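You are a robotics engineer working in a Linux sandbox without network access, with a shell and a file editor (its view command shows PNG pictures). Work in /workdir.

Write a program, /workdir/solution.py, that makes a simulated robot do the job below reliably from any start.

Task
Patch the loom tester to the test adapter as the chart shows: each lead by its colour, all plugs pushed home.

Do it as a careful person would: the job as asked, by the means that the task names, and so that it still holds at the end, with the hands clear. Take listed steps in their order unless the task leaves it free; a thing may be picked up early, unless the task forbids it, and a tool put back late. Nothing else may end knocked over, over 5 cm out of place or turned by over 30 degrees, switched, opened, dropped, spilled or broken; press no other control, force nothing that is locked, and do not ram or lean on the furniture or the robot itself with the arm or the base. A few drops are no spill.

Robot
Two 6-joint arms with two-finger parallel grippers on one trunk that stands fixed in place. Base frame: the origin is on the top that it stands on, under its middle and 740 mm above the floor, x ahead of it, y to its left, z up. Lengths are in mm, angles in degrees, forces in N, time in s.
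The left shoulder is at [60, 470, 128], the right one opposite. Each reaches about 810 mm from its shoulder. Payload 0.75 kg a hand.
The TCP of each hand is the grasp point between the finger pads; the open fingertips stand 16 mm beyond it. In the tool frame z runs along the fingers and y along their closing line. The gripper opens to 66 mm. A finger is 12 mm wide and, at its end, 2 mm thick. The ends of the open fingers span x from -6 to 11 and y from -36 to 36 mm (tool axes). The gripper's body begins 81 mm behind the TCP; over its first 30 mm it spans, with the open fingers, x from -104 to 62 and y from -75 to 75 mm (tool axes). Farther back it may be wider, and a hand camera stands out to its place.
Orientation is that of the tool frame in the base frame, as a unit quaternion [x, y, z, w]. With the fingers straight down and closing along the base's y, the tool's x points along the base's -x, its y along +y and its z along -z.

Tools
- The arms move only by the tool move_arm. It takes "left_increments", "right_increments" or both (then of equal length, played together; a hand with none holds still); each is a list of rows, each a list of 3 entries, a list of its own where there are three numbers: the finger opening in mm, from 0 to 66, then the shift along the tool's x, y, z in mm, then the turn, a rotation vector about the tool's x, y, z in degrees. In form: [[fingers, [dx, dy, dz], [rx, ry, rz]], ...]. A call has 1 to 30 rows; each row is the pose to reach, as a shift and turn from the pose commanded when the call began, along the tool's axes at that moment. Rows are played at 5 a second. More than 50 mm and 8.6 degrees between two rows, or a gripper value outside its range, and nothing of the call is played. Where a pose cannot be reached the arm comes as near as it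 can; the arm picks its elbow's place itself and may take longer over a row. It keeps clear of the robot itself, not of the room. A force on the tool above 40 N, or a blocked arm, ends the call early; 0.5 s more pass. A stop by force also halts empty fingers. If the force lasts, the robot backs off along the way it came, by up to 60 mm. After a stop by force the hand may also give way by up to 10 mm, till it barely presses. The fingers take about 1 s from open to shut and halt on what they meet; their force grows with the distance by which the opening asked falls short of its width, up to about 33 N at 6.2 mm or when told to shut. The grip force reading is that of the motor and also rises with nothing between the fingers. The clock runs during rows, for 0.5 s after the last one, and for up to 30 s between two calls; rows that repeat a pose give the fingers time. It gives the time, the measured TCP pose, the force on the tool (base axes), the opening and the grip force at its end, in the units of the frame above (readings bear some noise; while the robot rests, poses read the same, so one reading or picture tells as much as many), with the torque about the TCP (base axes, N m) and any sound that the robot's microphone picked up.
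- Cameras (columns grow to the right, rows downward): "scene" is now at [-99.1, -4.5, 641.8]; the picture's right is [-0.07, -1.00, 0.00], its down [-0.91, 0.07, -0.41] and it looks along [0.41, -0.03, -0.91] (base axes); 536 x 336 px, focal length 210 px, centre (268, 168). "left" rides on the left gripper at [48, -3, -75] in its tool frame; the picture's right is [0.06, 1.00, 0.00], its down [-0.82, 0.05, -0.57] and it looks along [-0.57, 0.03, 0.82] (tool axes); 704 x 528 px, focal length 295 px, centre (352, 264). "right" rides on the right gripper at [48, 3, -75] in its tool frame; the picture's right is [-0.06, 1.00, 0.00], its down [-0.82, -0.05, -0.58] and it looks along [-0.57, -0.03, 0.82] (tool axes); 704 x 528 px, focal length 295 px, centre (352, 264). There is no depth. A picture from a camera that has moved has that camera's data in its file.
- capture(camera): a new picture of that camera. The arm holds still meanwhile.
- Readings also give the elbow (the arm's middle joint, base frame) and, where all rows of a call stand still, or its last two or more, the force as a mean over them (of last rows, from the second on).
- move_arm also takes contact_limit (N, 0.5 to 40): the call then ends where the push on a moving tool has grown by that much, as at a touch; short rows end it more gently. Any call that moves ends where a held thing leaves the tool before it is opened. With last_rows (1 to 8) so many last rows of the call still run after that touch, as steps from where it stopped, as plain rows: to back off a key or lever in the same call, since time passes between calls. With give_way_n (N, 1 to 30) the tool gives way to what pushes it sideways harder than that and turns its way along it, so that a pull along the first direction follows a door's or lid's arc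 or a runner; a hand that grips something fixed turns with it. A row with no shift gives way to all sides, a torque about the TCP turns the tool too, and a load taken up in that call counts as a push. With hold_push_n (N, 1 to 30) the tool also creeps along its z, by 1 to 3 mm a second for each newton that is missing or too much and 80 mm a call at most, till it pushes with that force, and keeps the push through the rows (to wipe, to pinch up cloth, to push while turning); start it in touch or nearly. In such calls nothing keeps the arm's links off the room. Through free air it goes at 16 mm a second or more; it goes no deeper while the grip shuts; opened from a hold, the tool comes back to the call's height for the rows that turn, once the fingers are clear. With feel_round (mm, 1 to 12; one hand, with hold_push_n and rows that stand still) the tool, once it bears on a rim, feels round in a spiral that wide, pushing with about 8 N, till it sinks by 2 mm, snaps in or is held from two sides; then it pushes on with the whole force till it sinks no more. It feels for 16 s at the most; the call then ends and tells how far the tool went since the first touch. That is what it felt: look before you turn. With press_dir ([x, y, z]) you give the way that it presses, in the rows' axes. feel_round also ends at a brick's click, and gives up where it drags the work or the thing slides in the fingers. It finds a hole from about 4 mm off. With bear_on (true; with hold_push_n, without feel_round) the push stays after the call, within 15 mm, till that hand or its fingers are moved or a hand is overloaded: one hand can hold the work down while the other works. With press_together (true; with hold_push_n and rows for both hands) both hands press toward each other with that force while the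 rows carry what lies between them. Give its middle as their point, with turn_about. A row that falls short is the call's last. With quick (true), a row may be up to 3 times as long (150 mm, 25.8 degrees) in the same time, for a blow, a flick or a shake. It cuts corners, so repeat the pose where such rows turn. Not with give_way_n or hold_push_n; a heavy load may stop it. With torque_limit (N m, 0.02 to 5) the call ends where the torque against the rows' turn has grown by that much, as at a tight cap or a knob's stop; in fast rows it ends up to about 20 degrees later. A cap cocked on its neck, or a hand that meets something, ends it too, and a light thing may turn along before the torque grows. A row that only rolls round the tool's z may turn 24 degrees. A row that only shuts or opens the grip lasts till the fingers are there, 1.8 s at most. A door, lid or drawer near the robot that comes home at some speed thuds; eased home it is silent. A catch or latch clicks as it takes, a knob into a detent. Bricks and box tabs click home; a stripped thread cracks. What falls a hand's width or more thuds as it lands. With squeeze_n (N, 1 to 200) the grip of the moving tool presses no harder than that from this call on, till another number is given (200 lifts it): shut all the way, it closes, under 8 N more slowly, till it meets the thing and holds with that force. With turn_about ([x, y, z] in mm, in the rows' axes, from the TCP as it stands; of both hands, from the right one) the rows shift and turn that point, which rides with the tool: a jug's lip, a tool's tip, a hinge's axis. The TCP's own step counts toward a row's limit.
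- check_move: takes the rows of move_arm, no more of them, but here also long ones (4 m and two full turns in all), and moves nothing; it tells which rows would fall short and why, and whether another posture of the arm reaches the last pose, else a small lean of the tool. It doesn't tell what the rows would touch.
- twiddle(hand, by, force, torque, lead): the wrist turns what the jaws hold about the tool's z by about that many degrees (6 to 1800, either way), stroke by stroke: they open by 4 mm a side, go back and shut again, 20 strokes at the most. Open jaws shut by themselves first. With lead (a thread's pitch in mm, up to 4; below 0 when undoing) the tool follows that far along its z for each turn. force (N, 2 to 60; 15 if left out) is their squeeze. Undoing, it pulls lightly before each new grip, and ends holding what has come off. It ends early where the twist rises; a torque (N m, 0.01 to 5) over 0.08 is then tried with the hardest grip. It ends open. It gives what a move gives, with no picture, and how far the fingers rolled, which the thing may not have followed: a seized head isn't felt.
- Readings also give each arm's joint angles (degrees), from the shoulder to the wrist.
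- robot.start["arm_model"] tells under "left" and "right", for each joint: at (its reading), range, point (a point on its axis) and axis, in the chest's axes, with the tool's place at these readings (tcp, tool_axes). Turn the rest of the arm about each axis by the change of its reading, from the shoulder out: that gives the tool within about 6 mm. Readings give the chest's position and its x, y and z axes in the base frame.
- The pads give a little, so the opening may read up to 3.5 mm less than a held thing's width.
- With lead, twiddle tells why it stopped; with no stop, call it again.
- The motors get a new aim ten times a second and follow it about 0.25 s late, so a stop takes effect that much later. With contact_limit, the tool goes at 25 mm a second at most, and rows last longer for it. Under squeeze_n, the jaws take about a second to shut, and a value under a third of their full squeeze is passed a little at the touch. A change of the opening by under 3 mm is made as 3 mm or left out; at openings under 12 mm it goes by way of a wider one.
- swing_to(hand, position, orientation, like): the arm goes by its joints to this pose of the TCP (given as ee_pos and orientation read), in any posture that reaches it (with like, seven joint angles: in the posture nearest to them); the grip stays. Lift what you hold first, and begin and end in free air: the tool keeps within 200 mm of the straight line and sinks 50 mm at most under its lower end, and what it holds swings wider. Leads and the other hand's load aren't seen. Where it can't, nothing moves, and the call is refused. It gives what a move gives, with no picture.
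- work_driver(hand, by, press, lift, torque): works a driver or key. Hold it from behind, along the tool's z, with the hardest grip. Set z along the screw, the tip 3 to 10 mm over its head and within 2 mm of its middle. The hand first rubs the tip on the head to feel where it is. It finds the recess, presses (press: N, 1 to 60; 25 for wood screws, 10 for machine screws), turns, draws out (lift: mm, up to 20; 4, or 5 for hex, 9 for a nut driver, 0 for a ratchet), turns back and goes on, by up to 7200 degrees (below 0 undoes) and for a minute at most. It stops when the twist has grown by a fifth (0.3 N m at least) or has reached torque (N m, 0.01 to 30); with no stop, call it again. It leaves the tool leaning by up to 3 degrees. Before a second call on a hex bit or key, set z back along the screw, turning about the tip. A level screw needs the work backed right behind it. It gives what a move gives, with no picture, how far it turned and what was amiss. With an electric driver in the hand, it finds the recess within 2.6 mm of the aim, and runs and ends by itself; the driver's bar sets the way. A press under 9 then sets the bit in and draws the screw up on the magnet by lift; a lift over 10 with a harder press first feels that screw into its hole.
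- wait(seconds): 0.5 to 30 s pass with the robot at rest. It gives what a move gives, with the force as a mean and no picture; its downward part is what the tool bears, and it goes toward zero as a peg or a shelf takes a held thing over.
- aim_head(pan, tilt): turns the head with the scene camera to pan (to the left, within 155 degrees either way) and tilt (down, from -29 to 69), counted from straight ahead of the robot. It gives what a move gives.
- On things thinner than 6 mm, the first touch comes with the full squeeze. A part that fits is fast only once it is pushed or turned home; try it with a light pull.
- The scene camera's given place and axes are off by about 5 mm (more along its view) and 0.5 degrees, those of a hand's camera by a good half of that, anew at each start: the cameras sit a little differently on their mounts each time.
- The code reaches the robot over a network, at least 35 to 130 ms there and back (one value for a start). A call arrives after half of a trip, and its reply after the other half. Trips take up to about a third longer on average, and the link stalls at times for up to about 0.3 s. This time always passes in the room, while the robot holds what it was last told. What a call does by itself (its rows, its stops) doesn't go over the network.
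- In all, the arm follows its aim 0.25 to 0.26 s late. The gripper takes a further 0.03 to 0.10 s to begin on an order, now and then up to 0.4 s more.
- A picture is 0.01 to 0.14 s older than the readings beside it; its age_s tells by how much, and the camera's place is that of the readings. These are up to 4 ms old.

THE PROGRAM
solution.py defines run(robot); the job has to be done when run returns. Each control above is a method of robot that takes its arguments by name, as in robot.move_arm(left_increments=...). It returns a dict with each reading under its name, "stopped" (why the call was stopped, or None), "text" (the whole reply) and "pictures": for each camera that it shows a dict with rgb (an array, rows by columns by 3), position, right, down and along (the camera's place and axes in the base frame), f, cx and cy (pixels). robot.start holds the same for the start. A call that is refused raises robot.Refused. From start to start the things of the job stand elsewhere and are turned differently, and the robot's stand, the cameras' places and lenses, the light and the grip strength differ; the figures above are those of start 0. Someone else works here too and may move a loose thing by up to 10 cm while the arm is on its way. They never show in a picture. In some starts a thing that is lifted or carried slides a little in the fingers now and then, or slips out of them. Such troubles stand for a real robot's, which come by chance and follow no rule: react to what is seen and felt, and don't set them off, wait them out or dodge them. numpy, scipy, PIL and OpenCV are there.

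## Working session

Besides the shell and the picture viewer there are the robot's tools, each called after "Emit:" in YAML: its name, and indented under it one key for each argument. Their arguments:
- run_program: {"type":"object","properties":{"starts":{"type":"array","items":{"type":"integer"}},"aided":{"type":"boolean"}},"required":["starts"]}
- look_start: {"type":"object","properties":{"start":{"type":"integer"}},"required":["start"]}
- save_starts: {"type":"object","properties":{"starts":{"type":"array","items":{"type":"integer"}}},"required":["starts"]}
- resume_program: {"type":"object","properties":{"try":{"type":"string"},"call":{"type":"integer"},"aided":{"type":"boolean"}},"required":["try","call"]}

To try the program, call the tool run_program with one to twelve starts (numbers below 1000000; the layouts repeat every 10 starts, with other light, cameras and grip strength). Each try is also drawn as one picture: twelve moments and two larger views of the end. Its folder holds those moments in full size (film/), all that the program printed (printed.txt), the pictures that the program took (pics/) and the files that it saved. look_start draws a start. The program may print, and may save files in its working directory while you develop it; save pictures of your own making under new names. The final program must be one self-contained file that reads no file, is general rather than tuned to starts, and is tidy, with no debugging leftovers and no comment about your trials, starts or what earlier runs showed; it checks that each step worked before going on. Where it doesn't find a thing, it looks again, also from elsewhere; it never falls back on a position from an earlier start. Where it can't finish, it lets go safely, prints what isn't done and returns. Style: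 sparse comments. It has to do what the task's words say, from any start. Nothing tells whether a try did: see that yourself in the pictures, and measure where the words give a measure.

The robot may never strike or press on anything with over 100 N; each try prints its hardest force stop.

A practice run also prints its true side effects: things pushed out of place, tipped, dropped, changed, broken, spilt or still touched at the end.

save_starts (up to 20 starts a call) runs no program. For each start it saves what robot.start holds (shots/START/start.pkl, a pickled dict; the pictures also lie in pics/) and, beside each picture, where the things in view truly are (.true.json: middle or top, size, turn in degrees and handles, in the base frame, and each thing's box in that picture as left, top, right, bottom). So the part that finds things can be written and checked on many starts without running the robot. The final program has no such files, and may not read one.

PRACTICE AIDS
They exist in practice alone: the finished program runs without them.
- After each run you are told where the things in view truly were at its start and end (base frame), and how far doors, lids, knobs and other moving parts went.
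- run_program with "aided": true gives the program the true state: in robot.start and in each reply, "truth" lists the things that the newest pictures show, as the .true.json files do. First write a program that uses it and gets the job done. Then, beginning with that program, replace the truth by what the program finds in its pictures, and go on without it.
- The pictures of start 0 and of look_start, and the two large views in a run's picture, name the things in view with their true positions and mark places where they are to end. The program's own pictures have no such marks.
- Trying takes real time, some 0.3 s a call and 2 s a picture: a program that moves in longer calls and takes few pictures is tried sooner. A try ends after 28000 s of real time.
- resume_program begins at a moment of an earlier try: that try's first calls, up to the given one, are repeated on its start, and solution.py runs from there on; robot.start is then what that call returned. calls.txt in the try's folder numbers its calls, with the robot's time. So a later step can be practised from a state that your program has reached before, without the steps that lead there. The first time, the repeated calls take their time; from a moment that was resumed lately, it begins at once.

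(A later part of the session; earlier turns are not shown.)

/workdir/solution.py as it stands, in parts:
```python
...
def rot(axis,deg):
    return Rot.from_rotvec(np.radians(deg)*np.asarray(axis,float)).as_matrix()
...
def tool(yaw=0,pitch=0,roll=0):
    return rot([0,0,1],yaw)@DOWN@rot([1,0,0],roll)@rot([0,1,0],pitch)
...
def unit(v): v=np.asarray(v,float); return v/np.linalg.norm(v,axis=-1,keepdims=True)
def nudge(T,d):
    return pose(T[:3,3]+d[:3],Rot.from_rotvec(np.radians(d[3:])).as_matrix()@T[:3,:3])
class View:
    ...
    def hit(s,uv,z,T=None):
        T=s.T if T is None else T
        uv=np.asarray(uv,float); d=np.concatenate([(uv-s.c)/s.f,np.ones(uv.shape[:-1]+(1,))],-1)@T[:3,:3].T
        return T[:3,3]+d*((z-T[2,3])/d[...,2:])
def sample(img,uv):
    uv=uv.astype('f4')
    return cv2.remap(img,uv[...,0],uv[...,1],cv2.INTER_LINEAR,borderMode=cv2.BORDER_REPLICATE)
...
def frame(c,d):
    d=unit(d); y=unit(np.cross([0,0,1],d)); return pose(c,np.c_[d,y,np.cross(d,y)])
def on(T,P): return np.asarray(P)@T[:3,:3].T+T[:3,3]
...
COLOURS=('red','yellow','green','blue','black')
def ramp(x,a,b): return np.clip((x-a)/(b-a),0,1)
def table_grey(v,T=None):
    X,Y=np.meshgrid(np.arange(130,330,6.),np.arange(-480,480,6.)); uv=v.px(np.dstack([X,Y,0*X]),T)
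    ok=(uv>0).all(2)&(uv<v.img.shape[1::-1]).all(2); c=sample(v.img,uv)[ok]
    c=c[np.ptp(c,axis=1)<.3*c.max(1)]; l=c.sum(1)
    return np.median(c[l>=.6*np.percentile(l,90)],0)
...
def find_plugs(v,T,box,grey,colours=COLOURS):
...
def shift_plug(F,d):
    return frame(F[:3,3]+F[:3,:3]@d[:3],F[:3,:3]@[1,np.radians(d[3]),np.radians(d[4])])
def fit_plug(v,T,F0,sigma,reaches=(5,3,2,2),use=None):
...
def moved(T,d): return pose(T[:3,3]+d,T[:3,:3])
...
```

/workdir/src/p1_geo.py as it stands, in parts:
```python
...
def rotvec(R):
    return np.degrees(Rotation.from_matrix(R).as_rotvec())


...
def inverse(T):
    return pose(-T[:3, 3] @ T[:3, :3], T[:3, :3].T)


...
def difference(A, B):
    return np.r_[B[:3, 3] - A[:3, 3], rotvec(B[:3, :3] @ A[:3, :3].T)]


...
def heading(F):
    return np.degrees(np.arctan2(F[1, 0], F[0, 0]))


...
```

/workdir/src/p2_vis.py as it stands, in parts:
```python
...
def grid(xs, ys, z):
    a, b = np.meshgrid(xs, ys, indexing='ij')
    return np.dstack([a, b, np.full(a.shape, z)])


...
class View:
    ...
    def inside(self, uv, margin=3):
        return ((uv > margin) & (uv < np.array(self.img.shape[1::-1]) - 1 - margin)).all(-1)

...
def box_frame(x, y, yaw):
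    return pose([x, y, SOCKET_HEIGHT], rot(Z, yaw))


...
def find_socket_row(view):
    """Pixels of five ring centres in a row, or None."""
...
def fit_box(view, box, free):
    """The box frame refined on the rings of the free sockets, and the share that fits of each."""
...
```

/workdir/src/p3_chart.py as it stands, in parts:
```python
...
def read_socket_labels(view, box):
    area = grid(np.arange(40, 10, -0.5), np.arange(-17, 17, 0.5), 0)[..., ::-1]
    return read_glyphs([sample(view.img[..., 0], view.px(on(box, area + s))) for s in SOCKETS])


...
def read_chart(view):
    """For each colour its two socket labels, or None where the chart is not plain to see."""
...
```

```bash
cd /workdir/src && cat > p4_arm.py <<'E'
# ---------------------------------------------------------------- arm

JOINTS = [0, 1, 3, 4, 5, 6]
# Where a joint comes to rest against its command, after turning up and after turning down.
FRICTION_LAG = np.array([[-0.2, 0, 0, -0.3, -0.5, -0.1], [0.2, 1.7, 0.7, 0, -0.1, 0.3]])
WIDE = 66.0


class Trouble(Exception):
    """A step did not work; it may be tried again."""


class Arm:
    """Moves by joint angles, allowing for their calibrated offsets and their friction."""

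    def __init__(self, robot, hand):
        self.robot, self.hand, self.side = robot, hand, 1 if hand == 'left' else -1
        model, chest = robot.start['arm_model'][hand], np.array(robot.start['chest position'])
        self.home, self.limits = np.array(model['at'])[JOINTS], np.array(model['range'])[JOINTS]
        self.pivots, self.axes = np.array(model['point'])[JOINTS] + chest, unit(model['axis'])[JOINTS]
        self.home_pose = pose(model['tcp'] + chest, Rotation.from_matrix(np.transpose(model['tool_axes'])).as_matrix())
        self.offset, self.lag, self.opening = np.zeros(6), FRICTION_LAG.copy(), WIDE
        self.read(robot.start)
        self.aim = self.q.copy()
        self.given_mount = inverse(self.fk(self.q)) @ View(robot.start['pictures'][hand]).T
        self.mount = self.given_mount

    def fk(self, q, jacobian=False):
        T, axes, pivots = np.eye(4), [], []
        turns = Rotation.from_rotvec(np.radians(q - self.home)[:, None] * self.axes).as_matrix()
        for axis, pivot, R in zip(self.axes, self.pivots, turns):
            axes.append(T[:3, :3] @ axis)
            pivots.append(on(T, pivot))
            T = T @ pose(pivot - R @ pivot, R)
        T = T @ self.home_pose
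        if not jacobian:
            return T
        return T, np.vstack([np.radians(np.cross(axes, T[:3, 3] - pivots)).T, np.transpose(axes)])

    def ik(self, T, q):
        for _ in range(60):
            now, J = self.fk(q, True)
            error = difference(now, T)
            if np.abs(error).max() < 1e-3:
                break
            d = np.linalg.solve(J.T @ J + 1e-3 * np.eye(6), J.T @ error)
            q = q + d * min(1, 20 / (np.abs(d).max() + 1e-9))
        return q

    def solve(self, T, q):
        return self.ik(T, q + self.offset) - self.offset

    def reaches(self, T):
        q = self.solve(T, self.q)
        return (np.abs(difference(self.fk(q + self.offset), T)).max() < 0.1
                and (q > self.limits[:, 0] + 3).all() and (q < self.limits[:, 1] - 3).all())

    @property
    def T(self):
        return self.fk(self.q + self.offset)

    def read(self, reply):
        get = lambda name: np.array(reply[f'{self.hand}_{name}'])
        self.q = self.ik(pose(get('ee_pos'), Rotation.from_quat(get('orientation')).as_matrix()),
                         get('joint angles')[JOINTS])
        self.force, self.width = np.linalg.norm(get('contact_force')), float(get('gripper_width'))
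        self.snapped = any('heard' in line and 'snap' in line for line in reply['text'].splitlines())

    def look(self):
        view = View(self.robot.capture(camera=self.hand)['pictures'][self.hand])
        view.q = self.q = self.ik(view.T @ inverse(self.given_mount), self.q)
        view.T = self.T @ self.mount
        return view

    def swing(self, T):
        """An absolute move in free air; after it the commanded pose is known exactly."""
        aim = self.solve(T, self.q) - FRICTION_LAG.mean(0)
        C = self.fk(aim)
        reply = self.robot.swing_to(hand=self.hand, position=C[:3, 3].tolist(),
                                    orientation=Rotation.from_matrix(C[:3, :3]).as_quat().tolist(),
                                    like=np.insert(aim, 2, 0).tolist())
        self.aim, self.lag = aim, FRICTION_LAG.copy()
        self.read(reply)

    def play(self, aims):
        for i in range(0, len(aims), 30):
            part, back = aims[i:i + 30], inverse(self.fk(self.aim))
            rows = [[self.opening, D[:3, 3].tolist(), rotvec(D[:3, :3]).tolist()]
                    for D in (back @ self.fk(q) for q in part)]
            reply = self.robot.move_arm(**{f'{self.hand}_increments': rows})
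            self.read(reply)
            self.aim = part[-1]
            if reply['stopped']:
                self.aim = self.q - self.lag.mean(0)
                raise Trouble(f'the {self.hand} arm was stopped: {reply["stopped"]}')

    def go(self, *goals, step=40.0, learn=True):
        """Straight lines through the goals."""
        path, A = [], self.T
        for B in goals:
            d = difference(A, B)
            n = int(max(np.linalg.norm(d[:3]) / step, np.linalg.norm(d[3:]) / 6)) + 1
            path += [nudge(A, d * (i + 1) / n) for i in range(n)]
            A = B
        start = q = self.q
        turned_at, way, aims = q.copy(), np.zeros(6), []
        for T in path:
            q = self.solve(T, q)
            turning = np.abs(q - turned_at) > 0.06
            way[turning], turned_at[turning] = np.sign(q - turned_at)[turning], q[turning]
            aims.append(q - np.where(way > 0, self.lag[0], np.where(way < 0, self.lag[1], self.lag.mean(0))))
        self.play(aims + aims[-1:])
        if learn:
            for j in np.flatnonzero(way * ((np.abs(self.q - start) > 0.12) | (np.abs(self.q - q) > 0.1))):
                k = int(way[j] < 0)
                self.lag[k, j] += 0.6 * np.clip(self.q[j] - self.aim[j] - self.lag[k, j], -1.5, 1.5)

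    def settle(self, T, tolerance=0.6, step=12.0):
        for _ in range(5):
            self.go(T, step=step)
            error = np.linalg.norm(self.T[:3, 3] - T[:3, 3])
            if error < tolerance:
                break
        note('settle', _, error) #D
        if error > 4:
            raise Trouble(f'the {self.hand} arm does not get to its place')

    def turning_points(self, T):
        """A stop on the way that keeps a long turn within the wrist's range."""
        d = difference(self.T, T)
        return [pose(T[:3, 3] - d[:3] / 2, tool(-55 * self.side, 30))] if np.linalg.norm(d[3:]) > 150 else []

    def travel(self, T):
        self.go(*self.turning_points(T), T, learn=False)

    def fingers(self, opening):
        rows = 2 + int(abs(opening - self.width) / 13)
        self.opening = opening
        self.play([self.aim] * rows)

    def relax(self):
        self.go(self.T, learn=False)


# ---------------------------------------------------------------- calibration

FINGER_CORNERS = np.array([[9, -33, 15.8], [-0.9, -33, 15.8], [9, 33, 15.8], [-0.9, 33, 15.8]])
PLUG_ENDS = np.outer([PIN_TIP, -PIN_TIP], X)


def lying_plugs(view, low, high, colours):
    """Plugs on the table as (colour, frame, merit); a merit over 1.8 is a sure find."""
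    found = []
    for colour, F, score in find_plugs(view, low, high, colours):
        F, quality = fit_plug(view, F, (4, 4, 1, 8, 1.5))
        found.append((colour, F, score + quality))
    return found


def finger_corners(arm, views):
    """Pixels of the open fingertips' corners: what stays dark in all the views."""
    light = np.percentile([(v.img / v.table_grey()).mean(2) for v in views], 80, axis=0).astype('f4')
    corners = []
    for side in (-1, 1):
        origin = np.round(views[0].px(np.array([1.0, 33 * side, 16]), arm.given_mount)).astype(int) - 45
        part = cv2.resize(light[origin[1]:origin[1] + 90, origin[0]:origin[0] + 90], None,
                          fx=4, fy=4, interpolation=cv2.INTER_CUBIC)
        dark = cv2.morphologyEx((part < 0.58).astype('u1'), cv2.MORPH_OPEN, np.ones((3, 3), 'u1'))
        count, labels, stats, _ = cv2.connectedComponentsWithStats(dark)
        if count < 2:
            raise Trouble('the fingertips are not seen')
        points = (np.argwhere(labels == 1 + stats[1:, 4].argmax())[:, ::-1] + 0.5) / 4 - 0.5 + origin
        for direction in ([-0.5 * side, -0.86], [-side, 0.1]):
            reach = points @ direction
            corners.append(points[reach > reach.max() - 0.4].mean(0))
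    return np.array(corners)


def calibrate(arm, views):
    """Fit joint offsets, camera mount and box to the rings, plugs and fingertips seen; gives the box."""
    rows = [v for v in views if v.row is not None]
    if not rows:
        raise Trouble(f'no row of sockets is seen by the {arm.hand} hand')
    row = rows[0].hit(rows[0].row, SOCKET_HEIGHT * Z)
    tracks = {}
    for i, view in enumerate(views):
        for colour, F, ends in view.plugs:
            tracks.setdefault((colour, F[1, 3] > 0), []).append((i, F, ends))
    tracks = [t for t in tracks.values() if len(t) > 1]
    corners = finger_corners(arm, views)
    sigma = [1.0, 1.2, 1.2, 3, 2, 3, 4, 4, 4, 0.35, 0.35, 0.35]

    def residual(x):
        mount = nudge(arm.given_mount, x[6:12])
        cameras = [arm.fk(v.q + x[:6]) @ mount for v in views]
        sockets = on(box_frame(*x[12:15]), SOCKETS)
        out = [x[:12] / sigma, (views[0].px(FINGER_CORNERS, mount) - corners) / 0.6]
        out += [(v.px(sockets, T) - v.row) / 0.8 for v, T in zip(views, cameras) if v.row is not None]
        for track, (px, py, yaw) in zip(tracks, x[15:].reshape(-1, 3)):
            points = on(pose([px, py, RADIUS], rot(Z, yaw)), PLUG_ENDS)
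            out += [(views[i].px(points, cameras[i]) - ends) / 1.2 for i, _, ends in track]
        return np.concatenate([np.ravel(o) for o in out])

    start = np.r_[arm.offset, np.zeros(6), row[2, :2], heading(frame(row[2], row[4] - row[0])) - 90,
                  np.ravel([[*t[0][1][:2, 3], heading(t[0][1])] for t in tracks])]
    fit = least_squares(residual, start, loss='soft_l1', x_scale='jac', max_nfev=40)
    fit = least_squares(residual, fit.x, loss='cauchy', f_scale=2, x_scale='jac', max_nfev=20)
    arm.offset, arm.mount = fit.x[:6], nudge(arm.given_mount, fit.x[6:12])
    for view in views:
        view.T = arm.fk(view.q + arm.offset) @ arm.mount
    note('calib', fit.x[:15], len(rows), [len(t) for t in tracks], np.median(np.abs(fit.fun)), np.sort(np.abs(fit.fun))[-4:], fit.fun[12:20]) #D
    return box_frame(*fit.x[12:15])


E
cat > p5_grasp.py <<'E'
# ---------------------------------------------------------------- grasp planning

PAD = np.array([3.0, 0, 13])
HELD_WIDTH = (9.8, 12.6)
MAP_CELL, MAP_HALF = 0.5, 100.0


def block(low, high):
    axes = [np.linspace(a, b, int((b - a) / 13) + 2) for a, b in zip(low, high)]
    return np.array([p for p in itertools.product(*axes) if np.any(np.equal(p, low) | np.equal(p, high))])


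HAND_BODY = np.vstack([block((-20, -75, -111), (20, 75, -81)), block((35, -13, -95), (62, 13, -64)),
                       block((-104, -24, -135), (-30, 24, -81)), block((-30, -30, -180), (30, 30, -111))])


def finger_points(opening, heights=(0, 8, 16, 26, 36, 48, 62, 80)):
    return np.array([(x, side * (opening / 2 + 2 + min(0.5 * h, 22)), 16 - h)
                     for h in heights for side in (-1, 1)
                     for x in np.linspace(max(-1.5 - 0.45 * h, -28), min(9.5 + 0.35 * h, 28), 5)])


class Grasp:
    """A way to take a lying plug: along is the place on its axis, floor the fingertips' height."""

    def __init__(self, pitch, roll, skew, along, opening, floor):
        self.pitch, self.roll, self.skew = pitch, roll, skew
        self.along, self.opening, self.floor = along, opening, floor
        self.for_plugging = pitch >= 25 and -10 <= along <= 1 and floor == 0 and abs(skew) < 90
        self.cost = (20 * (not self.for_plugging) + 5 * (floor > 0) + 0.15 * abs(roll) + 0.3 * abs(along + 3)
                     + {30: 0, 25: 1.5}.get(pitch, 0) + 0.3 * min(abs(skew), abs(skew - 180))
                     + {24: 0, 20: 0.7, 17: 2}[opening])

    def pose(self, F, opening=None):
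        """The tool pose, and the shift by which it rises 1 mm with the plug between the fingers."""
        R = tool(heading(F) - 180 + self.skew, self.pitch, self.roll)
        up = Z - R[2, 1] * R[:, 1]
        up /= up[2]
        T = pose(np.r_[on(F, self.along * X)[:2], RADIUS] - R @ PAD, R)
        lowest = on(T, finger_points(opening or self.opening, (0,)))[:, 2].min()
        return moved(T, up * (self.floor - lowest)), up

    def held(self, F):
        """The plug's frame in the tool's, once the fingers have shut."""
        T, up = self.pose(F, 11.5)
        centre = np.r_[on(F, self.along * X)[:2], RADIUS]
        axis = unit(np.cross(Z, T[:3, 1]))
        axis *= np.sign(axis @ F[:3, 0])
        return inverse(T) @ frame(centre - self.along * axis, axis, up)


GRASPS = [Grasp(*g) for g in itertools.product(
    (30, 25, 10, 0), (0, 8, -8, 15, -15, 22, -22, 29, -29), (0, 8, -8, 16, -16, 180),
    (-3, 1, -7, -10, 7, -14), (24, 20, 17), (0, 3.5))
    if g[4] >= 17 + 0.37 * (abs(g[2]) % 180) and not (g[5] and g[1])]


class Clutter:
    """What lies around a plug, mapped on the table in the plug's frame."""

    def __init__(self, view, F, colour):
        steps = np.arange(-MAP_HALF, MAP_HALF, MAP_CELL)
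        self.frame = pose([*F[:2, 3], 2], rot(Z, heading(F)))
        uv = view.px(on(self.frame, grid(steps, steps, 0)))
        masks = view.masks()
        other = sample(np.max([masks[c] for c in COLOURS if c != colour], 0), uv)
        own = sample(masks[colour], uv)
        own[np.ix_(steps < 16, np.abs(steps) < 9)] = 0
        other[np.ix_((steps > 12) & (steps < 32), np.abs(steps) < 4)] = 0
        self.sums = cv2.integral(((np.maximum(other, own) > 0.5) | ~view.inside(uv)).astype('u1'))

    def area(self, x0, x1, y0, y1):
        a, b, c, d = (int((v + MAP_HALF) / MAP_CELL) for v in (x0, x1, y0, y1))
        return (self.sums[b, d] - self.sums[a, d] - self.sums[b, c] + self.sums[a, c]) * MAP_CELL ** 2

    def under_fingers(self, grasp):
        x0, x1, y = grasp.along - 9, grasp.along + 8, grasp.opening / 2 + 2
        across, inner, outer = (self.area(x0, x1, -w, w) for w in (5.5, y, y + 2))
        if grasp.floor:
            return across + 0.1 * inner
        return 1.5 * inner + 0.4 * (outer - inner)


class Panel:
    """One box with its sockets, and the arm that serves it."""

    def __init__(self, arm):
        self.arm, self.box, self.labels = arm, None, ''
        self.socket = {}
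        self.lying = {}
        self.seated = set()

    def pending(self):
        return [c for c in COLOURS if c not in self.seated]

    def free_sockets(self):
        return [self.socket[c] for c in self.pending()]

    def clearance(self, points):
        p = on(inverse(self.box), points)
        d = np.abs(p - [-70, 0, 2]) - [70, 106, 47]
        gaps = [np.linalg.norm(np.maximum(d, 0), axis=-1) + np.minimum(d.max(-1), 0)]
        for colour in self.seated:
            d = p - SOCKETS[self.socket[colour]]
            d[..., 0] -= np.clip(d[..., 0], 0, 55)
            gaps.append(np.linalg.norm(d, axis=-1) - RADIUS)
        from_base = np.linalg.norm(points[..., :2] - self.arm.pivots[0, :2], axis=-1)
        gaps.append(from_base - np.interp(points[..., 2], (20, 80), (100, 72)))
        return min(g.min() for g in gaps)

    def plan_grasp(self, F, clutter, failed, to_move):
        def first_cost(g):
            alike = sum(g.for_plugging == f.for_plugging for f in failed)
            same = sum((g.along, g.floor) == (f.along, f.floor) for f in failed)
            return (g.cost + clutter.under_fingers(g) + 9 * alike + 6 * same
                    + 20 * (to_move and g.for_plugging))

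        fingers = {w: finger_points(w) for w in (24, 20, 17)}
        best, best_cost = None, np.inf
        for cost, i in sorted((first_cost(g), i) for i, g in enumerate(GRASPS)):
            if cost >= best_cost:
                break
            grasp = GRASPS[i]
            T, up = grasp.pose(F)
            rise = np.outer((0, 15, 30, 55), up)[:, None]
            room = min(self.clearance(on(T, fingers[grasp.opening]) + rise) + 4,
                       self.clearance(on(T, HAND_BODY) + rise),
                       self.clearance(on(T @ grasp.held(F), PLUG_ENDS)) + 5)
            cost += 0.3 * np.clip(14 - room, 0, 6) + 8 * max(8 - room, 0)
            if cost < best_cost and self.arm.reaches(T):
                best, best_cost, best_room = grasp, cost, room
        if best is None or best_room < 1:
            raise Trouble('there is no room to take the plug')
        note('grasp', vars(best), best_cost, best_room, clutter.under_fingers(best)) #D
        return best

    def free_place(self, clutter):
        """The shift that takes a plug to a clear spot nearby."""
        options = []
        for along, aside in itertools.product((-20, 0, 20), range(-70, 71, 5)):
            place = on(clutter.frame, [along, aside, 0])
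            out, across, _ = on(inverse(self.box), place)
            cost = (0.3 * abs(aside) + 0.6 * abs(along) + 40 * (np.hypot(along, aside) < 10)
                    + 0.3 * clutter.area(along - 20, along + 14, aside - 15, aside + 15)
                    + 0.03 * clutter.area(along - 32, along + 32, aside - 22, aside + 22)
                    + 2 * max(85 - out, 0) * ramp(abs(across), 190, 130)
                    + 2 * max(40 - self.clearance(place[None]), 0))
            options.append((cost, along, aside))
        note('place', min(options)) #D
        return clutter.frame[:3, :3] @ [*min(options)[1:], 0]


E
cat > p6_job.py <<'E'
# ---------------------------------------------------------------- the job

SAFE_HEIGHT = 115.0
CARRY_HEIGHT = 75.0
CABLE_LENGTH = 540.0
PIN_LENGTH = PIN_TIP - BODY_FRONT


def facing(box, socket, gap):
    """Frame of a plug whose pin ends this far in front of a socket."""
    return frame(on(box, SOCKETS[socket] + (PIN_TIP + gap) * X), -box[:3, 0])


def rise(arm):
    T = arm.T
    if T[2, 3] < SAFE_HEIGHT - 10:
        up = Z - T[2, 1] * T[:3, 1]
        arm.go(moved(T, up / up[2] * (SAFE_HEIGHT - T[2, 3])), step=25, learn=False)


def view_from(arm, x, y, z, yaw, pitch):
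    """A picture with the fingers open; y and yaw are mirrored for the right arm."""
    arm.opening = WIDE
    arm.travel(pose([x, arm.side * y, z], tool(arm.side * yaw, pitch)))
    if arm.width < WIDE - 2:
        arm.fingers(WIDE)
    return arm.look()


def parking(arm):
    return pose([280, arm.side * 330, 200], tool(-45 * arm.side, 30))


def table_area(arm, view):
    y = view.T[1, 3]
    return (80, y - 260), (370, y + 260)


SURVEY = ((225, 200, 170, 0, 35), (270, 280, 170, 0, 30), (250, 250, 150, -90, 30),
          (280, 360, 130, -90, 30), (230, 300, 115, -90, 30))
MORE_SURVEY = ((260, 120, 190, 0, 35), (310, 200, 190, 0, 30), (200, 140, 160, -60, 25), (290, 140, 150, -90, 20),
               (250, 380, 190, -45, 25))


def set_up(panel):
    """Calibrate the arm, find its box and read the labels."""
    arm, views = panel.arm, []

    def add(*place):
        view = view_from(arm, *place)
        view.row = find_socket_row(view)
        view.plugs = []
        for colour, F, score in find_plugs(view, *table_area(arm, view), COLOURS):
            if score > 1.13:
                F, quality = fit_plug(view, F, (5, 5, 25, 10, 4))
                if quality > 0.65:
                    view.plugs.append((colour, F, view.px(on(F, PLUG_ENDS))))
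        views.append(view)

    for place in SURVEY:
        add(*place)
    for place in MORE_SURVEY:
        if all(v.row is None for v in views):
            add(*place)
    box = calibrate(arm, views)
    for out, aside, height, pitch in ((120, 20, 110, 50), (80, -20, 80, 30), (110, 0, 130, 35), (100, 10, 100, 40)):
        if sum(v.row is not None for v in views) < 3:
            x, y, _ = on(box, [out, arm.side * aside, 0])
            add(x, arm.side * y, height, arm.side * heading(box), pitch)
    rise(arm)
    panel.box = calibrate(arm, views)
    panel.labels, match = max((read_socket_labels(v, panel.box) for v in views if v.row is not None),
                              key=lambda reading: reading[1])
    note('labels', panel.labels, match) #D
    if match < 0.55:
        raise Trouble(f'the labels of the {arm.hand} box cannot be read')
    for view in views:
        note_plugs(panel, view, sure=1.8)


def chart_links(panels):
    for x, y, z, yaw, pitch in ((270, 100, 250, 15, 76), (250, 200, 260, 25, 74), (270, 20, 260, 5, 76),
                                (240, 150, 320, 15, 66), (300, 280, 280, 35, 76)):
        for panel in panels:
            arm = panel.arm
            try:
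                arm.swing(pose([x, arm.side * y, z], tool(arm.side * yaw, pitch)))
            except arm.robot.Refused:
                continue
            arm.fingers(WIDE)
            links = read_chart(arm.look())
            arm.swing(parking(arm))
            if links:
                return links
    raise Trouble('the chart cannot be read')


def note_plugs(panel, view, sure, area=None):
    """Update where the loose plugs of this side lie; gives the merit of each one seen."""
    merits = {}
    for colour, F, merit in lying_plugs(view, *(area or table_area(panel.arm, view)), panel.pending()):
        if merit > max(sure, merits.get(colour, 0)) and panel.arm.side * F[1, 3] > -40:
            panel.lying[colour], merits[colour] = F, merit
    note('plugs', {c: (*panel.lying[c][:2, 3], heading(panel.lying[c]), m) for c, m in merits.items()}) #D
    return merits


def search(panel, colour):
    doubtful = []
    for place in SURVEY + MORE_SURVEY:
        view = view_from(panel.arm, *place)
        merit = note_plugs(panel, view, sure=1.3).get(colour, 0)
        if merit > 1.7:
            return
        if merit:
            doubtful.append((merit, panel.lying[colour]))
    if not doubtful:
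        panel.lying.pop(colour, None)
        raise Trouble(f'the {colour} plug is not found')
    panel.lying[colour] = max(doubtful, key=lambda d: d[0])[1]


def hover(panel, colour):
    """Look straight down on a loose plug; gives that view."""
    arm = panel.arm
    for attempt in range(5):
        if colour not in panel.lying:
            search(panel, colour)
        F = panel.lying[colour]
        yaw = (arm.side * (heading(F) - 180) + 200) % 360 - 200
        yaw -= 180 * (yaw > 90)
        x, y, _ = F[:3, 3] + 15 * rot(Z, arm.side * yaw)[:, 0]
        view = view_from(arm, x, arm.side * y, SAFE_HEIGHT, yaw, 25)
        seen = note_plugs(panel, view, sure=1.3, area=(F[:2, 3] - 130, F[:2, 3] + 130))
        if colour not in seen:
            del panel.lying[colour]
            continue
        d = difference(F, panel.lying[colour])
        if np.linalg.norm(d[:2]) < 20 and abs(d[5]) < 30:
            return view
    raise Trouble(f'the {colour} plug is not seen from close by')


def take(panel, colour, grasp):
    """Shut the fingers on a lying plug and lift it a little; gives its frame in the tool's."""
    arm, F = panel.arm, panel.lying[colour]
    T, up = grasp.pose(F)
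    arm.opening = grasp.opening
    arm.go(moved(T, up * 95))
    arm.settle(moved(T, up * 20), tolerance=1.5, step=20)
    near, quality = fit_plug(arm.look(), F, (3, 3, 1, 4, 1.5), reaches=(8, 5, 3, 2))
    note('near', difference(F, near), quality) #D
    if quality < 0.35 or np.linalg.norm(near[:2, 3] - F[:2, 3]) > 6:
        raise Trouble(f'the {colour} plug is not where it was')
    T, up = grasp.pose(near)
    arm.settle(moved(T, up * 7), tolerance=0.8, step=6)
    arm.go(T, step=3, learn=False)
    note('down', difference(T, arm.T)) #D
    arm.opening = 14.0
    T = grasp.pose(near, 11.5)[0]
    arm.go(moved(T, -1.5 * up * (grasp.floor == 0)), learn=False)
    arm.fingers(0.0)
    arm.fingers(0.0)
    note('shut', difference(T, arm.T), arm.width) #D
    if not HELD_WIDTH[0] < arm.width < HELD_WIDTH[1]:
        raise Trouble(f'the fingers did not shut on the {colour} plug alone')
    return grasp.held(near), up


def check_grip(arm):
    if not HELD_WIDTH[0] < arm.width < HELD_WIDTH[1]:
        raise Trouble('the plug has slipped from the fingers')


def let_go(arm):
    arm.relax()
    arm.fingers(20.0)
    rise(arm)


def move_aside(panel, colour, clutter, up):
    arm = panel.arm
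    T, shift = arm.T, panel.free_place(clutter)
    arm.go(moved(T, 14 * up), moved(T, shift + 14 * Z), moved(T, shift + Z), step=10, learn=False)
    let_go(arm)
    panel.lying[colour] = moved(panel.lying[colour], shift)


def put_down(panel, colour, held):
    """Lay a held plug on the table, well in front of the box."""
    arm = panel.arm
    plug = arm.T @ held
    out, across, _ = on(inverse(panel.box), plug[:3, 3])
    shift = panel.box[:3, 0] * max(120 - out, 0)
    arm.go(moved(arm.T, panel.box[:3, 0] * max(50 - out, 0)), step=10, learn=False)
    place = frame(np.r_[(plug[:3, 3] + shift)[:2], RADIUS], rot(Z, 180 - 70 * arm.side)[:, 0])
    T = place @ inverse(held)
    T = moved(T, Z * (3 - min(on(T, np.vstack([finger_points(12), HAND_BODY]))[:, 2].min(), 0)))
    arm.go(moved(arm.T, 25 * Z), moved(T, 60 * Z), T, step=15, learn=False)
    let_go(arm)
    panel.lying[colour] = place


def plug_in_hand(arm, view, held):
    """Where the held plug really is; it may have slid or tipped in the fingers."""
    F = arm.T @ held
    F = frame(F[:3, 3], F[:3, 0])
    pad = on(inverse(held), PAD)[0]
    hidden = (pad - 8, pad + 7)
    best, quality = fit_plug(view, F, (2, 1, 0.8, 2, 1.5), reaches=(6, 4, 2, 2), hidden=hidden)
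    note('inhand', inverse(F)[:3] @ best[:, 3], difference(F, best)[3:], quality) #D
    note('inhand free', [(inverse(F)[:3] @ b[:, 3], difference(F, b)[3:], q) for b, q in [fit_plug(view, best, (5, 2, 5, 3, 10), reaches=(2, 2), hidden=hidden)]]) #D
    if quality < 0.7:
        for along, tilt in itertools.product((0, -5, 5, -10, 10), (0, -15, 15)):
            other, q = fit_plug(view, shift_plug(F, np.array([along, 0, 0, 0, tilt])), (4, 1, 3, 2, 10),
                                reaches=(7, 4, 2, 2), hidden=(hidden[0] - along, hidden[1] - along))
            if q > quality + 0.05:
                best, quality = other, q
        note('inhand wide', inverse(F)[:3] @ best[:, 3], difference(F, best)[3:], quality) #D
    if quality < 0.4:
        raise Trouble('the plug is not seen in the fingers')
    return inverse(arm.T) @ best


def line_up(panel, colour, held):
    """Bring the pin in front of its socket by eye; gives the box and the plug as seen from there."""
    arm, box, socket = panel.arm, panel.box, panel.socket[colour]
    free = [k for k in panel.free_sockets() if abs(k - socket) <= 2]
    for _ in range(4):
        goal = facing(box, socket, 17) @ inverse(held)
        arm.settle(goal, tolerance=1.5)
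        check_grip(arm)
        view = arm.look()
        held = plug_in_hand(arm, view, held)
        pitch = np.degrees(np.arctan2(-held[2, 0], held[0, 0]))
        if not (17 < pitch < 40 and -15 < on(inverse(held), PAD)[0] < 5):
            raise Trouble('the plug sits badly in the fingers')
        seen, share = fit_box(view, panel.box, free)
        note('rings', difference(panel.box, seen), on(seen, SOCKETS[socket]) - on(panel.box, SOCKETS[socket]), share, 'pitch', pitch) #D
        if share.max() > 0.4:
            box = seen
        d = difference(goal, facing(box, socket, 17) @ inverse(held))
        if np.linalg.norm(d[:3]) < 4 and np.linalg.norm(d[3:]) < 4:
            break
    return box, held


def push(arm, box, socket, held, depths):
    """Push straight in, step by step, till the plug snaps home or gets no farther."""
    for depth in depths:
        arm.go(facing(box, socket, -depth) @ inverse(held), step=4, learn=False)
        tip = on(inverse(box) @ arm.T @ held, PIN_TIP * X) - SOCKETS[socket]
        note('push', depth, tip, arm.force, arm.snapped) #D
        if arm.snapped:
            return 'home'
        if depth >= 9 and -tip[0] < 3.5:
            return 'missed'
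        if arm.force > 34 or -tip[0] > PIN_LENGTH + 4:
            break
    return 'stuck'


PUSH_DEPTHS = (4, 9, 14, 18, 21, 24, 27, 30, 33, 36, 39)


def plug_in(panel, colour, held):
    arm, socket = panel.arm, panel.socket[colour]
    box, held = line_up(panel, colour, held)
    for aside, lift in ((0, 0), (0, 3), (0, -3), (0, 6), (0, -6), (3, 0), (-3, 0)):
        aimed = moved(box, box[:3, :3] @ [0, aside, lift])
        arm.settle(facing(aimed, socket, 4) @ inverse(held), step=6)
        check_grip(arm)
        note('aimed', aside, lift, (arm.T @ held)[:3, 3]) #D
        result = push(arm, aimed, socket, held, PUSH_DEPTHS)
        if result != 'missed':
            return result
        arm.go(facing(aimed, socket, 6) @ inverse(held), step=6, learn=False)
    raise Trouble(f'the {colour} plug does not find its socket')


def standing_out(panel, view, colour):
    """How far a plug stands out of its socket, or None where it is not there."""
    socket, mask = panel.socket[colour], view.masks()[colour]
    fits = [fit_plug(view, facing(panel.box, socket, out - PIN_LENGTH), (3, 1.5, 1.5, 3, 3),
                     reaches=(4, 3, 2, 2), hidden=(10, 40)) for out in (0, 4, 8, 12)]
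    F, quality = max(fits, key=lambda fit: fit[1])
    body = on(F, grid(np.arange(-16, 10.0), np.arange(-3, 3.1), 4))
    share = sample(mask, view.px(body)).mean()
    out = on(inverse(panel.box), F[:3, 3]) - SOCKETS[socket] - BODY_FRONT * X
    note('seat', colour, out, quality, share) #D
    return out[0] if quality > 0.4 and share > 0.4 and abs(out[1]) < 5 else None


def inspect(panel, colour):
    """Look at a socket from above, from several places if the plug is not seen in it."""
    arm = panel.arm
    for out, aside in ((75, 0), (95, 20), (60, -20)):
        x, y, _ = on(panel.box, SOCKETS[panel.socket[colour]] + [out, aside, 0])
        view = view_from(arm, x, arm.side * y, SAFE_HEIGHT, arm.side * heading(panel.box), 30)
        gap = standing_out(panel, view, colour)
        if gap is not None:
            break
    return gap, view


def push_again(panel, colour, gap):
    """Take a plug that stands out of its socket by the back of its body and push it home."""
    arm, socket = panel.arm, panel.socket[colour]
    F = facing(panel.box, socket, gap - PIN_LENGTH)
    lying = moved(F, (RADIUS - F[2, 3]) * Z)
    held = Grasp(30, 0, 0, -10, 20, 0).held(lying)
    T = F @ inverse(held)
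    arm.opening = 20.0
    arm.go(moved(T, 55 * Z))
    arm.settle(moved(T, 12 * Z))
    arm.settle(T, step=5)
    arm.fingers(0.0)
    arm.fingers(0.0)
    check_grip(arm)
    result = push(arm, panel.box, socket, held, [d for d in PUSH_DEPTHS if d > PIN_LENGTH - gap + 2])
    let_go(arm)
    return result


def confirm(panel, colour, result):
    """See that a plug is home, and push it again where it is not."""
    for _ in range(3):
        gap, view = inspect(panel, colour)
        if gap is None:
            break
        if gap < (3 if result == 'home' else 1.5) and result != 'stuck':
            panel.seated.add(colour)
            return view
        result = push_again(panel, colour, max(gap, 0))
        if result == 'stuck' and gap < 1.5:
            result = 'firm'
    panel.seated.discard(colour)
    raise Trouble(f'the {colour} plug is not home')


def shaded(panel, colour):
    """Loose plugs that would lie under this one once it is in."""
    near = lambda p: p[0] < 70 and abs(p[1]) < 55
    return [c for c in panel.pending() if c != colour and c in panel.lying
            and near(on(inverse(panel.box), panel.lying[c][:3, 3]) - SOCKETS[panel.socket[colour]])]


def handle(panel, colour, failed, to_move=False):
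    """One go at a loose plug: plug it in, or else lay it where it is easier to take."""
    arm = panel.arm
    view = hover(panel, colour)
    arm.swing(arm.T)
    clutter = Clutter(view, panel.lying[colour], colour)
    grasp = panel.plan_grasp(panel.lying[colour], clutter, failed, to_move)
    failed.append(grasp)
    held, up = take(panel, colour, grasp)
    if to_move or not grasp.for_plugging:
        move_aside(panel, colour, clutter, up)
        failed.clear()
        return
    failed.pop()
    try:
        lifted = moved(arm.T, up * (CARRY_HEIGHT - RADIUS))
        out = on(inverse(panel.box), (lifted @ held)[:3, 3])[0]
        clear = moved(lifted, panel.box[:3, 0] * max(60 - out, 0))
        above = moved(facing(panel.box, panel.socket[colour], 30) @ inverse(held), (CARRY_HEIGHT - SOCKET_HEIGHT) * Z)
        arm.go(lifted, clear, step=15, learn=False)
        check_grip(arm)
        arm.go(*arm.turning_points(above), above, step=25)
        check_grip(arm)
        result = plug_in(panel, colour, held)
    except Trouble:
        if HELD_WIDTH[0] < arm.width:
            put_down(panel, colour, held)
        else:
            del panel.lying[colour]
        raise
    let_go(arm)
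    del panel.lying[colour]
    note_plugs(panel, confirm(panel, colour, result), sure=1.8)


def urgency(panel, other, colour):
    """Cost of plugging this end next: it should neither bury loose plugs nor drag its other end."""
    socket = on(panel.box, SOCKETS[panel.socket[colour]])
    cost = 100 * len(shaded(panel, colour))
    cost += 8 * sum(abs(F[1, 3]) < abs(socket[1]) + 20 for c, F in panel.lying.items() if c != colour)
    if colour in panel.lying:
        out, across, _ = on(inverse(panel.box), panel.lying[colour][:3, 3])
        cost += out / 20 - 30 * (out < 70 and abs(across) < 160)
    if colour in other.seated:
        cost -= 20
    elif colour in other.lying:
        span = np.linalg.norm(on(other.lying[colour], -PIN_TIP * X) - socket - 70 * panel.box[:3, 0])
        cost += max(span + 60 - CABLE_LENGTH, 0) / 5
    return cost


def recover(arm):
    try:
        arm.opening = max(arm.width + 4, 20.0) if arm.width < 30 else arm.opening
        arm.play([arm.aim] * 3)
        rise(arm)
        arm.swing(arm.T)
    except (Trouble, arm.robot.Refused) as trouble:
        print(trouble)


def patch(panels):
    tries = {(p, c): 0 for p in panels for c in COLOURS}
    failed = {key: [] for key in tries}
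    checks, active = 0, None
    while True:
        options = [(urgency(p, o, c) + 12 * tries[p, c], i, c) for i, (p, o) in enumerate((panels, panels[::-1]))
                   for c in p.pending() if tries[p, c] < 10]
        note('options', sorted(options)[:4]) #D
        if not options:
            checks += 1
            if checks > 3 or final_check(panels):
                return
            continue
        _, i, colour = min(options)
        panel = panels[i]
        blockers = [c for c in shaded(panel, colour) if tries[panel, c] < 4]
        colour = blockers[0] if blockers else colour
        tries[panel, colour] += 1
        note('=== next', panel.arm.hand, colour, blockers) #D
        try:
            if active not in (None, panel):
                active.arm.travel(parking(active.arm))
            active = panel
            handle(panel, colour, failed[panel, colour], to_move=bool(blockers))
        except (Trouble, panel.arm.robot.Refused) as trouble:
            print(f'{colour} plug, {panel.arm.hand} side: {trouble}')
            recover(panel.arm)


def final_check(panels):
    """Whether all plugs that went in are still home."""
    good = True
    for panel in panels:
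        panel.arm.travel(parking(panel.arm))
    for panel in panels:
        for colour in sorted(panel.seated, key=panel.socket.get):
            try:
                confirm(panel, colour, 'home')
            except (Trouble, panel.arm.robot.Refused) as trouble:
                print(f'{colour} plug, {panel.arm.hand} side: {trouble}')
                panel.seated.discard(colour)
                recover(panel.arm)
                good = False
        panel.arm.travel(parking(panel.arm))
    return good


def run(robot):
    panels = [Panel(Arm(robot, hand)) for hand in ('left', 'right')]
    try:
        for panel in panels:
            panel.arm.swing(parking(panel.arm))
        links = chart_links(panels)
        print('Chart:', ', '.join(f'{a} {colour} {b}' for colour, (a, b) in links.items()))
        for panel in panels:
            set_up(panel)
            panel.arm.travel(parking(panel.arm))
            panel.socket = {c: panel.labels.index(name) for c in COLOURS for name in links[c] if name in panel.labels}
        if set(panels[0].labels) == set(panels[1].labels):
            raise Trouble('the tester and the adapter cannot be told apart')
        patch(panels)
    except (Trouble, robot.Refused) as trouble:
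        print('Giving up:', trouble)
        for panel in panels:
            recover(panel.arm)
    missing = [f'{colour} ({panel.arm.hand} box)' for panel in panels for colour in panel.pending()]
    print('Not plugged in: ' + ', '.join(missing) if missing else 'All ten plugs are home.')
E
cat > dbg.py <<'E'

import pickle, time, traceback
np.set_printoptions(suppress=True, linewidth=220, precision=1)
LOG = []; STATE = {'n': 0, 'truth': None, 't': 0}
def fmt(a):
    if isinstance(a, (float, np.floating)): return f'{a:.2f}'
    if isinstance(a, dict): return '{' + ' '.join(f'{k}:{fmt(v)}' for k, v in a.items()) + '}'
    if isinstance(a, (list, tuple)): return '(' + ' '.join(fmt(v) for v in a) + ')'
    return str(a)
def note(*a):
    print(f'[{STATE["n"]}]', *map(fmt, a))
    if a[0] in ('aimed', 'inhand', 'near', 'shut') and STATE['truth'] and STATE.get('colour'):
        for t in STATE['truth']:
            if t['name'] == STATE['colour'] + ' plug' and t['centre'][1] * STATE['side'] > 0: print('      truth', t['centre'], t['tilt'])
    if a[0] == '=== next': STATE['colour'] = a[2]; STATE['side'] = 1 if a[1] == 'left' else -1
class Spy:
    def __init__(s, r): s._r = r; s.start = r.start; s.Refused = r.Refused
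    def __getattr__(s, name):
        f = getattr(s._r, name)
        def call(**k):
            STATE['n'] += 1
            r = f(**k)
            if r.get('truth'): STATE['truth'] = r['truth']
            STATE['t'] = r.get('time_s', STATE['t'])
            for l in r.get('text', '').split('\n'):
                if any(w in l for w in ('heard', 'short', 'stop', 'reach', 'clear')): print(f'   [{STATE["n"]}] {name}:', l[:300])
            return r
        return call
_look = Arm.look
def look(self):
    v = _look(self)
    LOG.append(dict(n=STATE['n'], hand=self.hand, who=traceback.extract_stack()[-2].name + '/' + traceback.extract_stack()[-3].name, T=v.T.copy(), q=v.q, tool=self.T, f=v.f, centre=v.centre, truth=STATE['truth'], colour=STATE.get('colour'), width=self.width))
    return v
Arm.look = look
def spy_on(name):
    f = globals()[name]
    def g(*a, **k):
        keep = [x.copy() if isinstance(x, np.ndarray) else x if isinstance(x, (str, int, float, list, tuple)) else None for x in a]
        e = dict(fn=name, n=STATE['n'], args=keep); LOG.append(e)
        r = f(*a, **k); e['result'] = r if not isinstance(r, View) else None
        return r
    globals()[name] = g
for _n in ('plug_in_hand', 'fit_box', 'push', 'calibrate'): spy_on(_n)
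_run = run
def run(robot):
    t = time.process_time()
    try: _run(Spy(robot))
    except Exception: traceback.print_exc(); print(traceback.format_exc())
    pickle.dump(LOG, open('log.pkl', 'wb'))
    print('calls', STATE['n'], 'robot s', STATE['t'], 'cpu', round(time.process_time() - t))
    print('.\n' * 0)
E
cat > build.sh <<'E'
#!/bin/bash
cd /workdir/src
if [ "$1" = final ]; then cat p[1-9]_*.py | grep -v '#D$' > ../solution.py; else cat p[1-9]_*.py dbg.py $2 > ../solution.py; fi
python -c "import ast;ast.parse(open('/workdir/solution.py').read())" && wc -l ../solution.py
E
chmod +x build.sh; ./build.sh; cd /workdir; time python -c "import solution; print(len(solution.GRASPS), len(solution.HAND_BODY))"
```

```text
1334 ../solution.py
2880 572
real	0m0.376s
user	0m0.489s
sys	0m0.044s
```

Emit:
run_program:
  starts: [0]
  aided: true

```text
start 0: the program crashed; ended at 453 s after 494 calls; force stops 0; side effects: none; picture: runs/009_start0/film.png
truly, at the start (base frame, mm): red patch lead middle [161.0, -136.0, 2.0]; red plug middle [208.0, -428.0, 7.0], turned 179.0 degrees; yellow patch lead middle [137.0, -54.0, 3.0]; yellow plug middle [129.0, -352.0, 6.0], turned -2.0 degrees; yellow plug middle [148.0, 245.0, 6.0], turned 178.0 degrees; green patch lead middle [187.0, -85.0, 4.0]; green plug middle [161.0, -382.0, 6.0], turned -9.0 degrees; green plug middle [207.0, 213.0, 7.0], turned 161.0 degrees; blue patch lead middle [313.0, -60.0, 2.0]; blue plug middle [320.0, -359.0, 7.0], turned 0.0 degrees; blue plug middle [306.0, 239.0, 7.0], turned -178.0 degrees; black patch lead middle [206.0, 58.0, 2.0]; black plug middle [248.0, -238.0, 7.0], turned -170.0 degrees; black plug middle [163.0, 354.0, 7.0], turned 8.0 degrees
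truly, at the end (base frame, mm): 
 farther than a row can; nothing moved
[458] options ((120.09 1 yellow) (120.70 0 red) (121.47 1 red) (123.27 0 yellow))
[458] === next right yellow ()
yellow plug, right side: row 1 steps farther than a row can; nothing moved
row 1 steps farther than a row can; nothing moved
[461] options ((120.70 0 red) (121.47 1 red) (123.27 0 yellow) (130.99 0 blue))
[461] === next left red ()
red plug, left side: row 1 steps farther than a row can; nothing moved
[464] options ((121.47 1 red) (123.27 0 yellow) (130.99 0 blue))
[464] === next right red ()
red plug, right side: row 1 steps farther than a row can; nothing moved
row 1 steps farther than a row can; nothing moved
[467] options ((123.27 0 yellow) (130.99 0 blue))
[467] === next left yellow ()
yellow plug, left side: row 1 steps farther than a row can; nothing moved
[470] options ((130.99 0 blue) (135.27 0 yellow))
[470] === next left blue ()
blue plug, left side: row 1 steps farther than a row can; nothing moved
[473] options ((135.27 0 yellow) (142.99 0 blue))
[473] === next left yellow ()
yellow plug, left side: row 1 steps farther than a row can; nothing moved
[476] options ((142.99 0 blue) (147.27 0 yellow))
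[476] === next left blue ()
blue plug, left side: row 1 steps farther than a row can; nothing moved
[479] options ((147.27 0 yellow) (154.99 0 blue))
[479] === next left yellow ()
yellow plug, left side: row 1 steps farther than a row can; nothing moved
[482] options ((154.99 0 blue))
[482] === next left blue ()
blue plug, left side: row 1 steps farther than a row can; nothing moved
[485] options ((166.99 0 blue))
[485] === next left blue ()
blue plug, left side: row 1 steps farther than a row can; nothing moved
[488] options ()
Giving up: row 1 steps farther than a row can; nothing moved
row 1 steps farther than a row can; nothing moved
Not plugged in: red (left box), yellow (left box), green (left box), blue (left box), black (left box), red (right box), yellow (right box), green (right box), blue (right box), black (right box)
Traceback (most recent call last):
  File "solution.py", line 1332, in run
    pickle.dump(LOG, open('log.pkl', 'wb'))
    ~~~~~~~~~~~^^^^^^^^^^^^^^^^^^^^^^^^^^^^
_pickle.PicklingError: Can't pickle <class '<run_path>.View'>: import of module '<run_path>' failed
```

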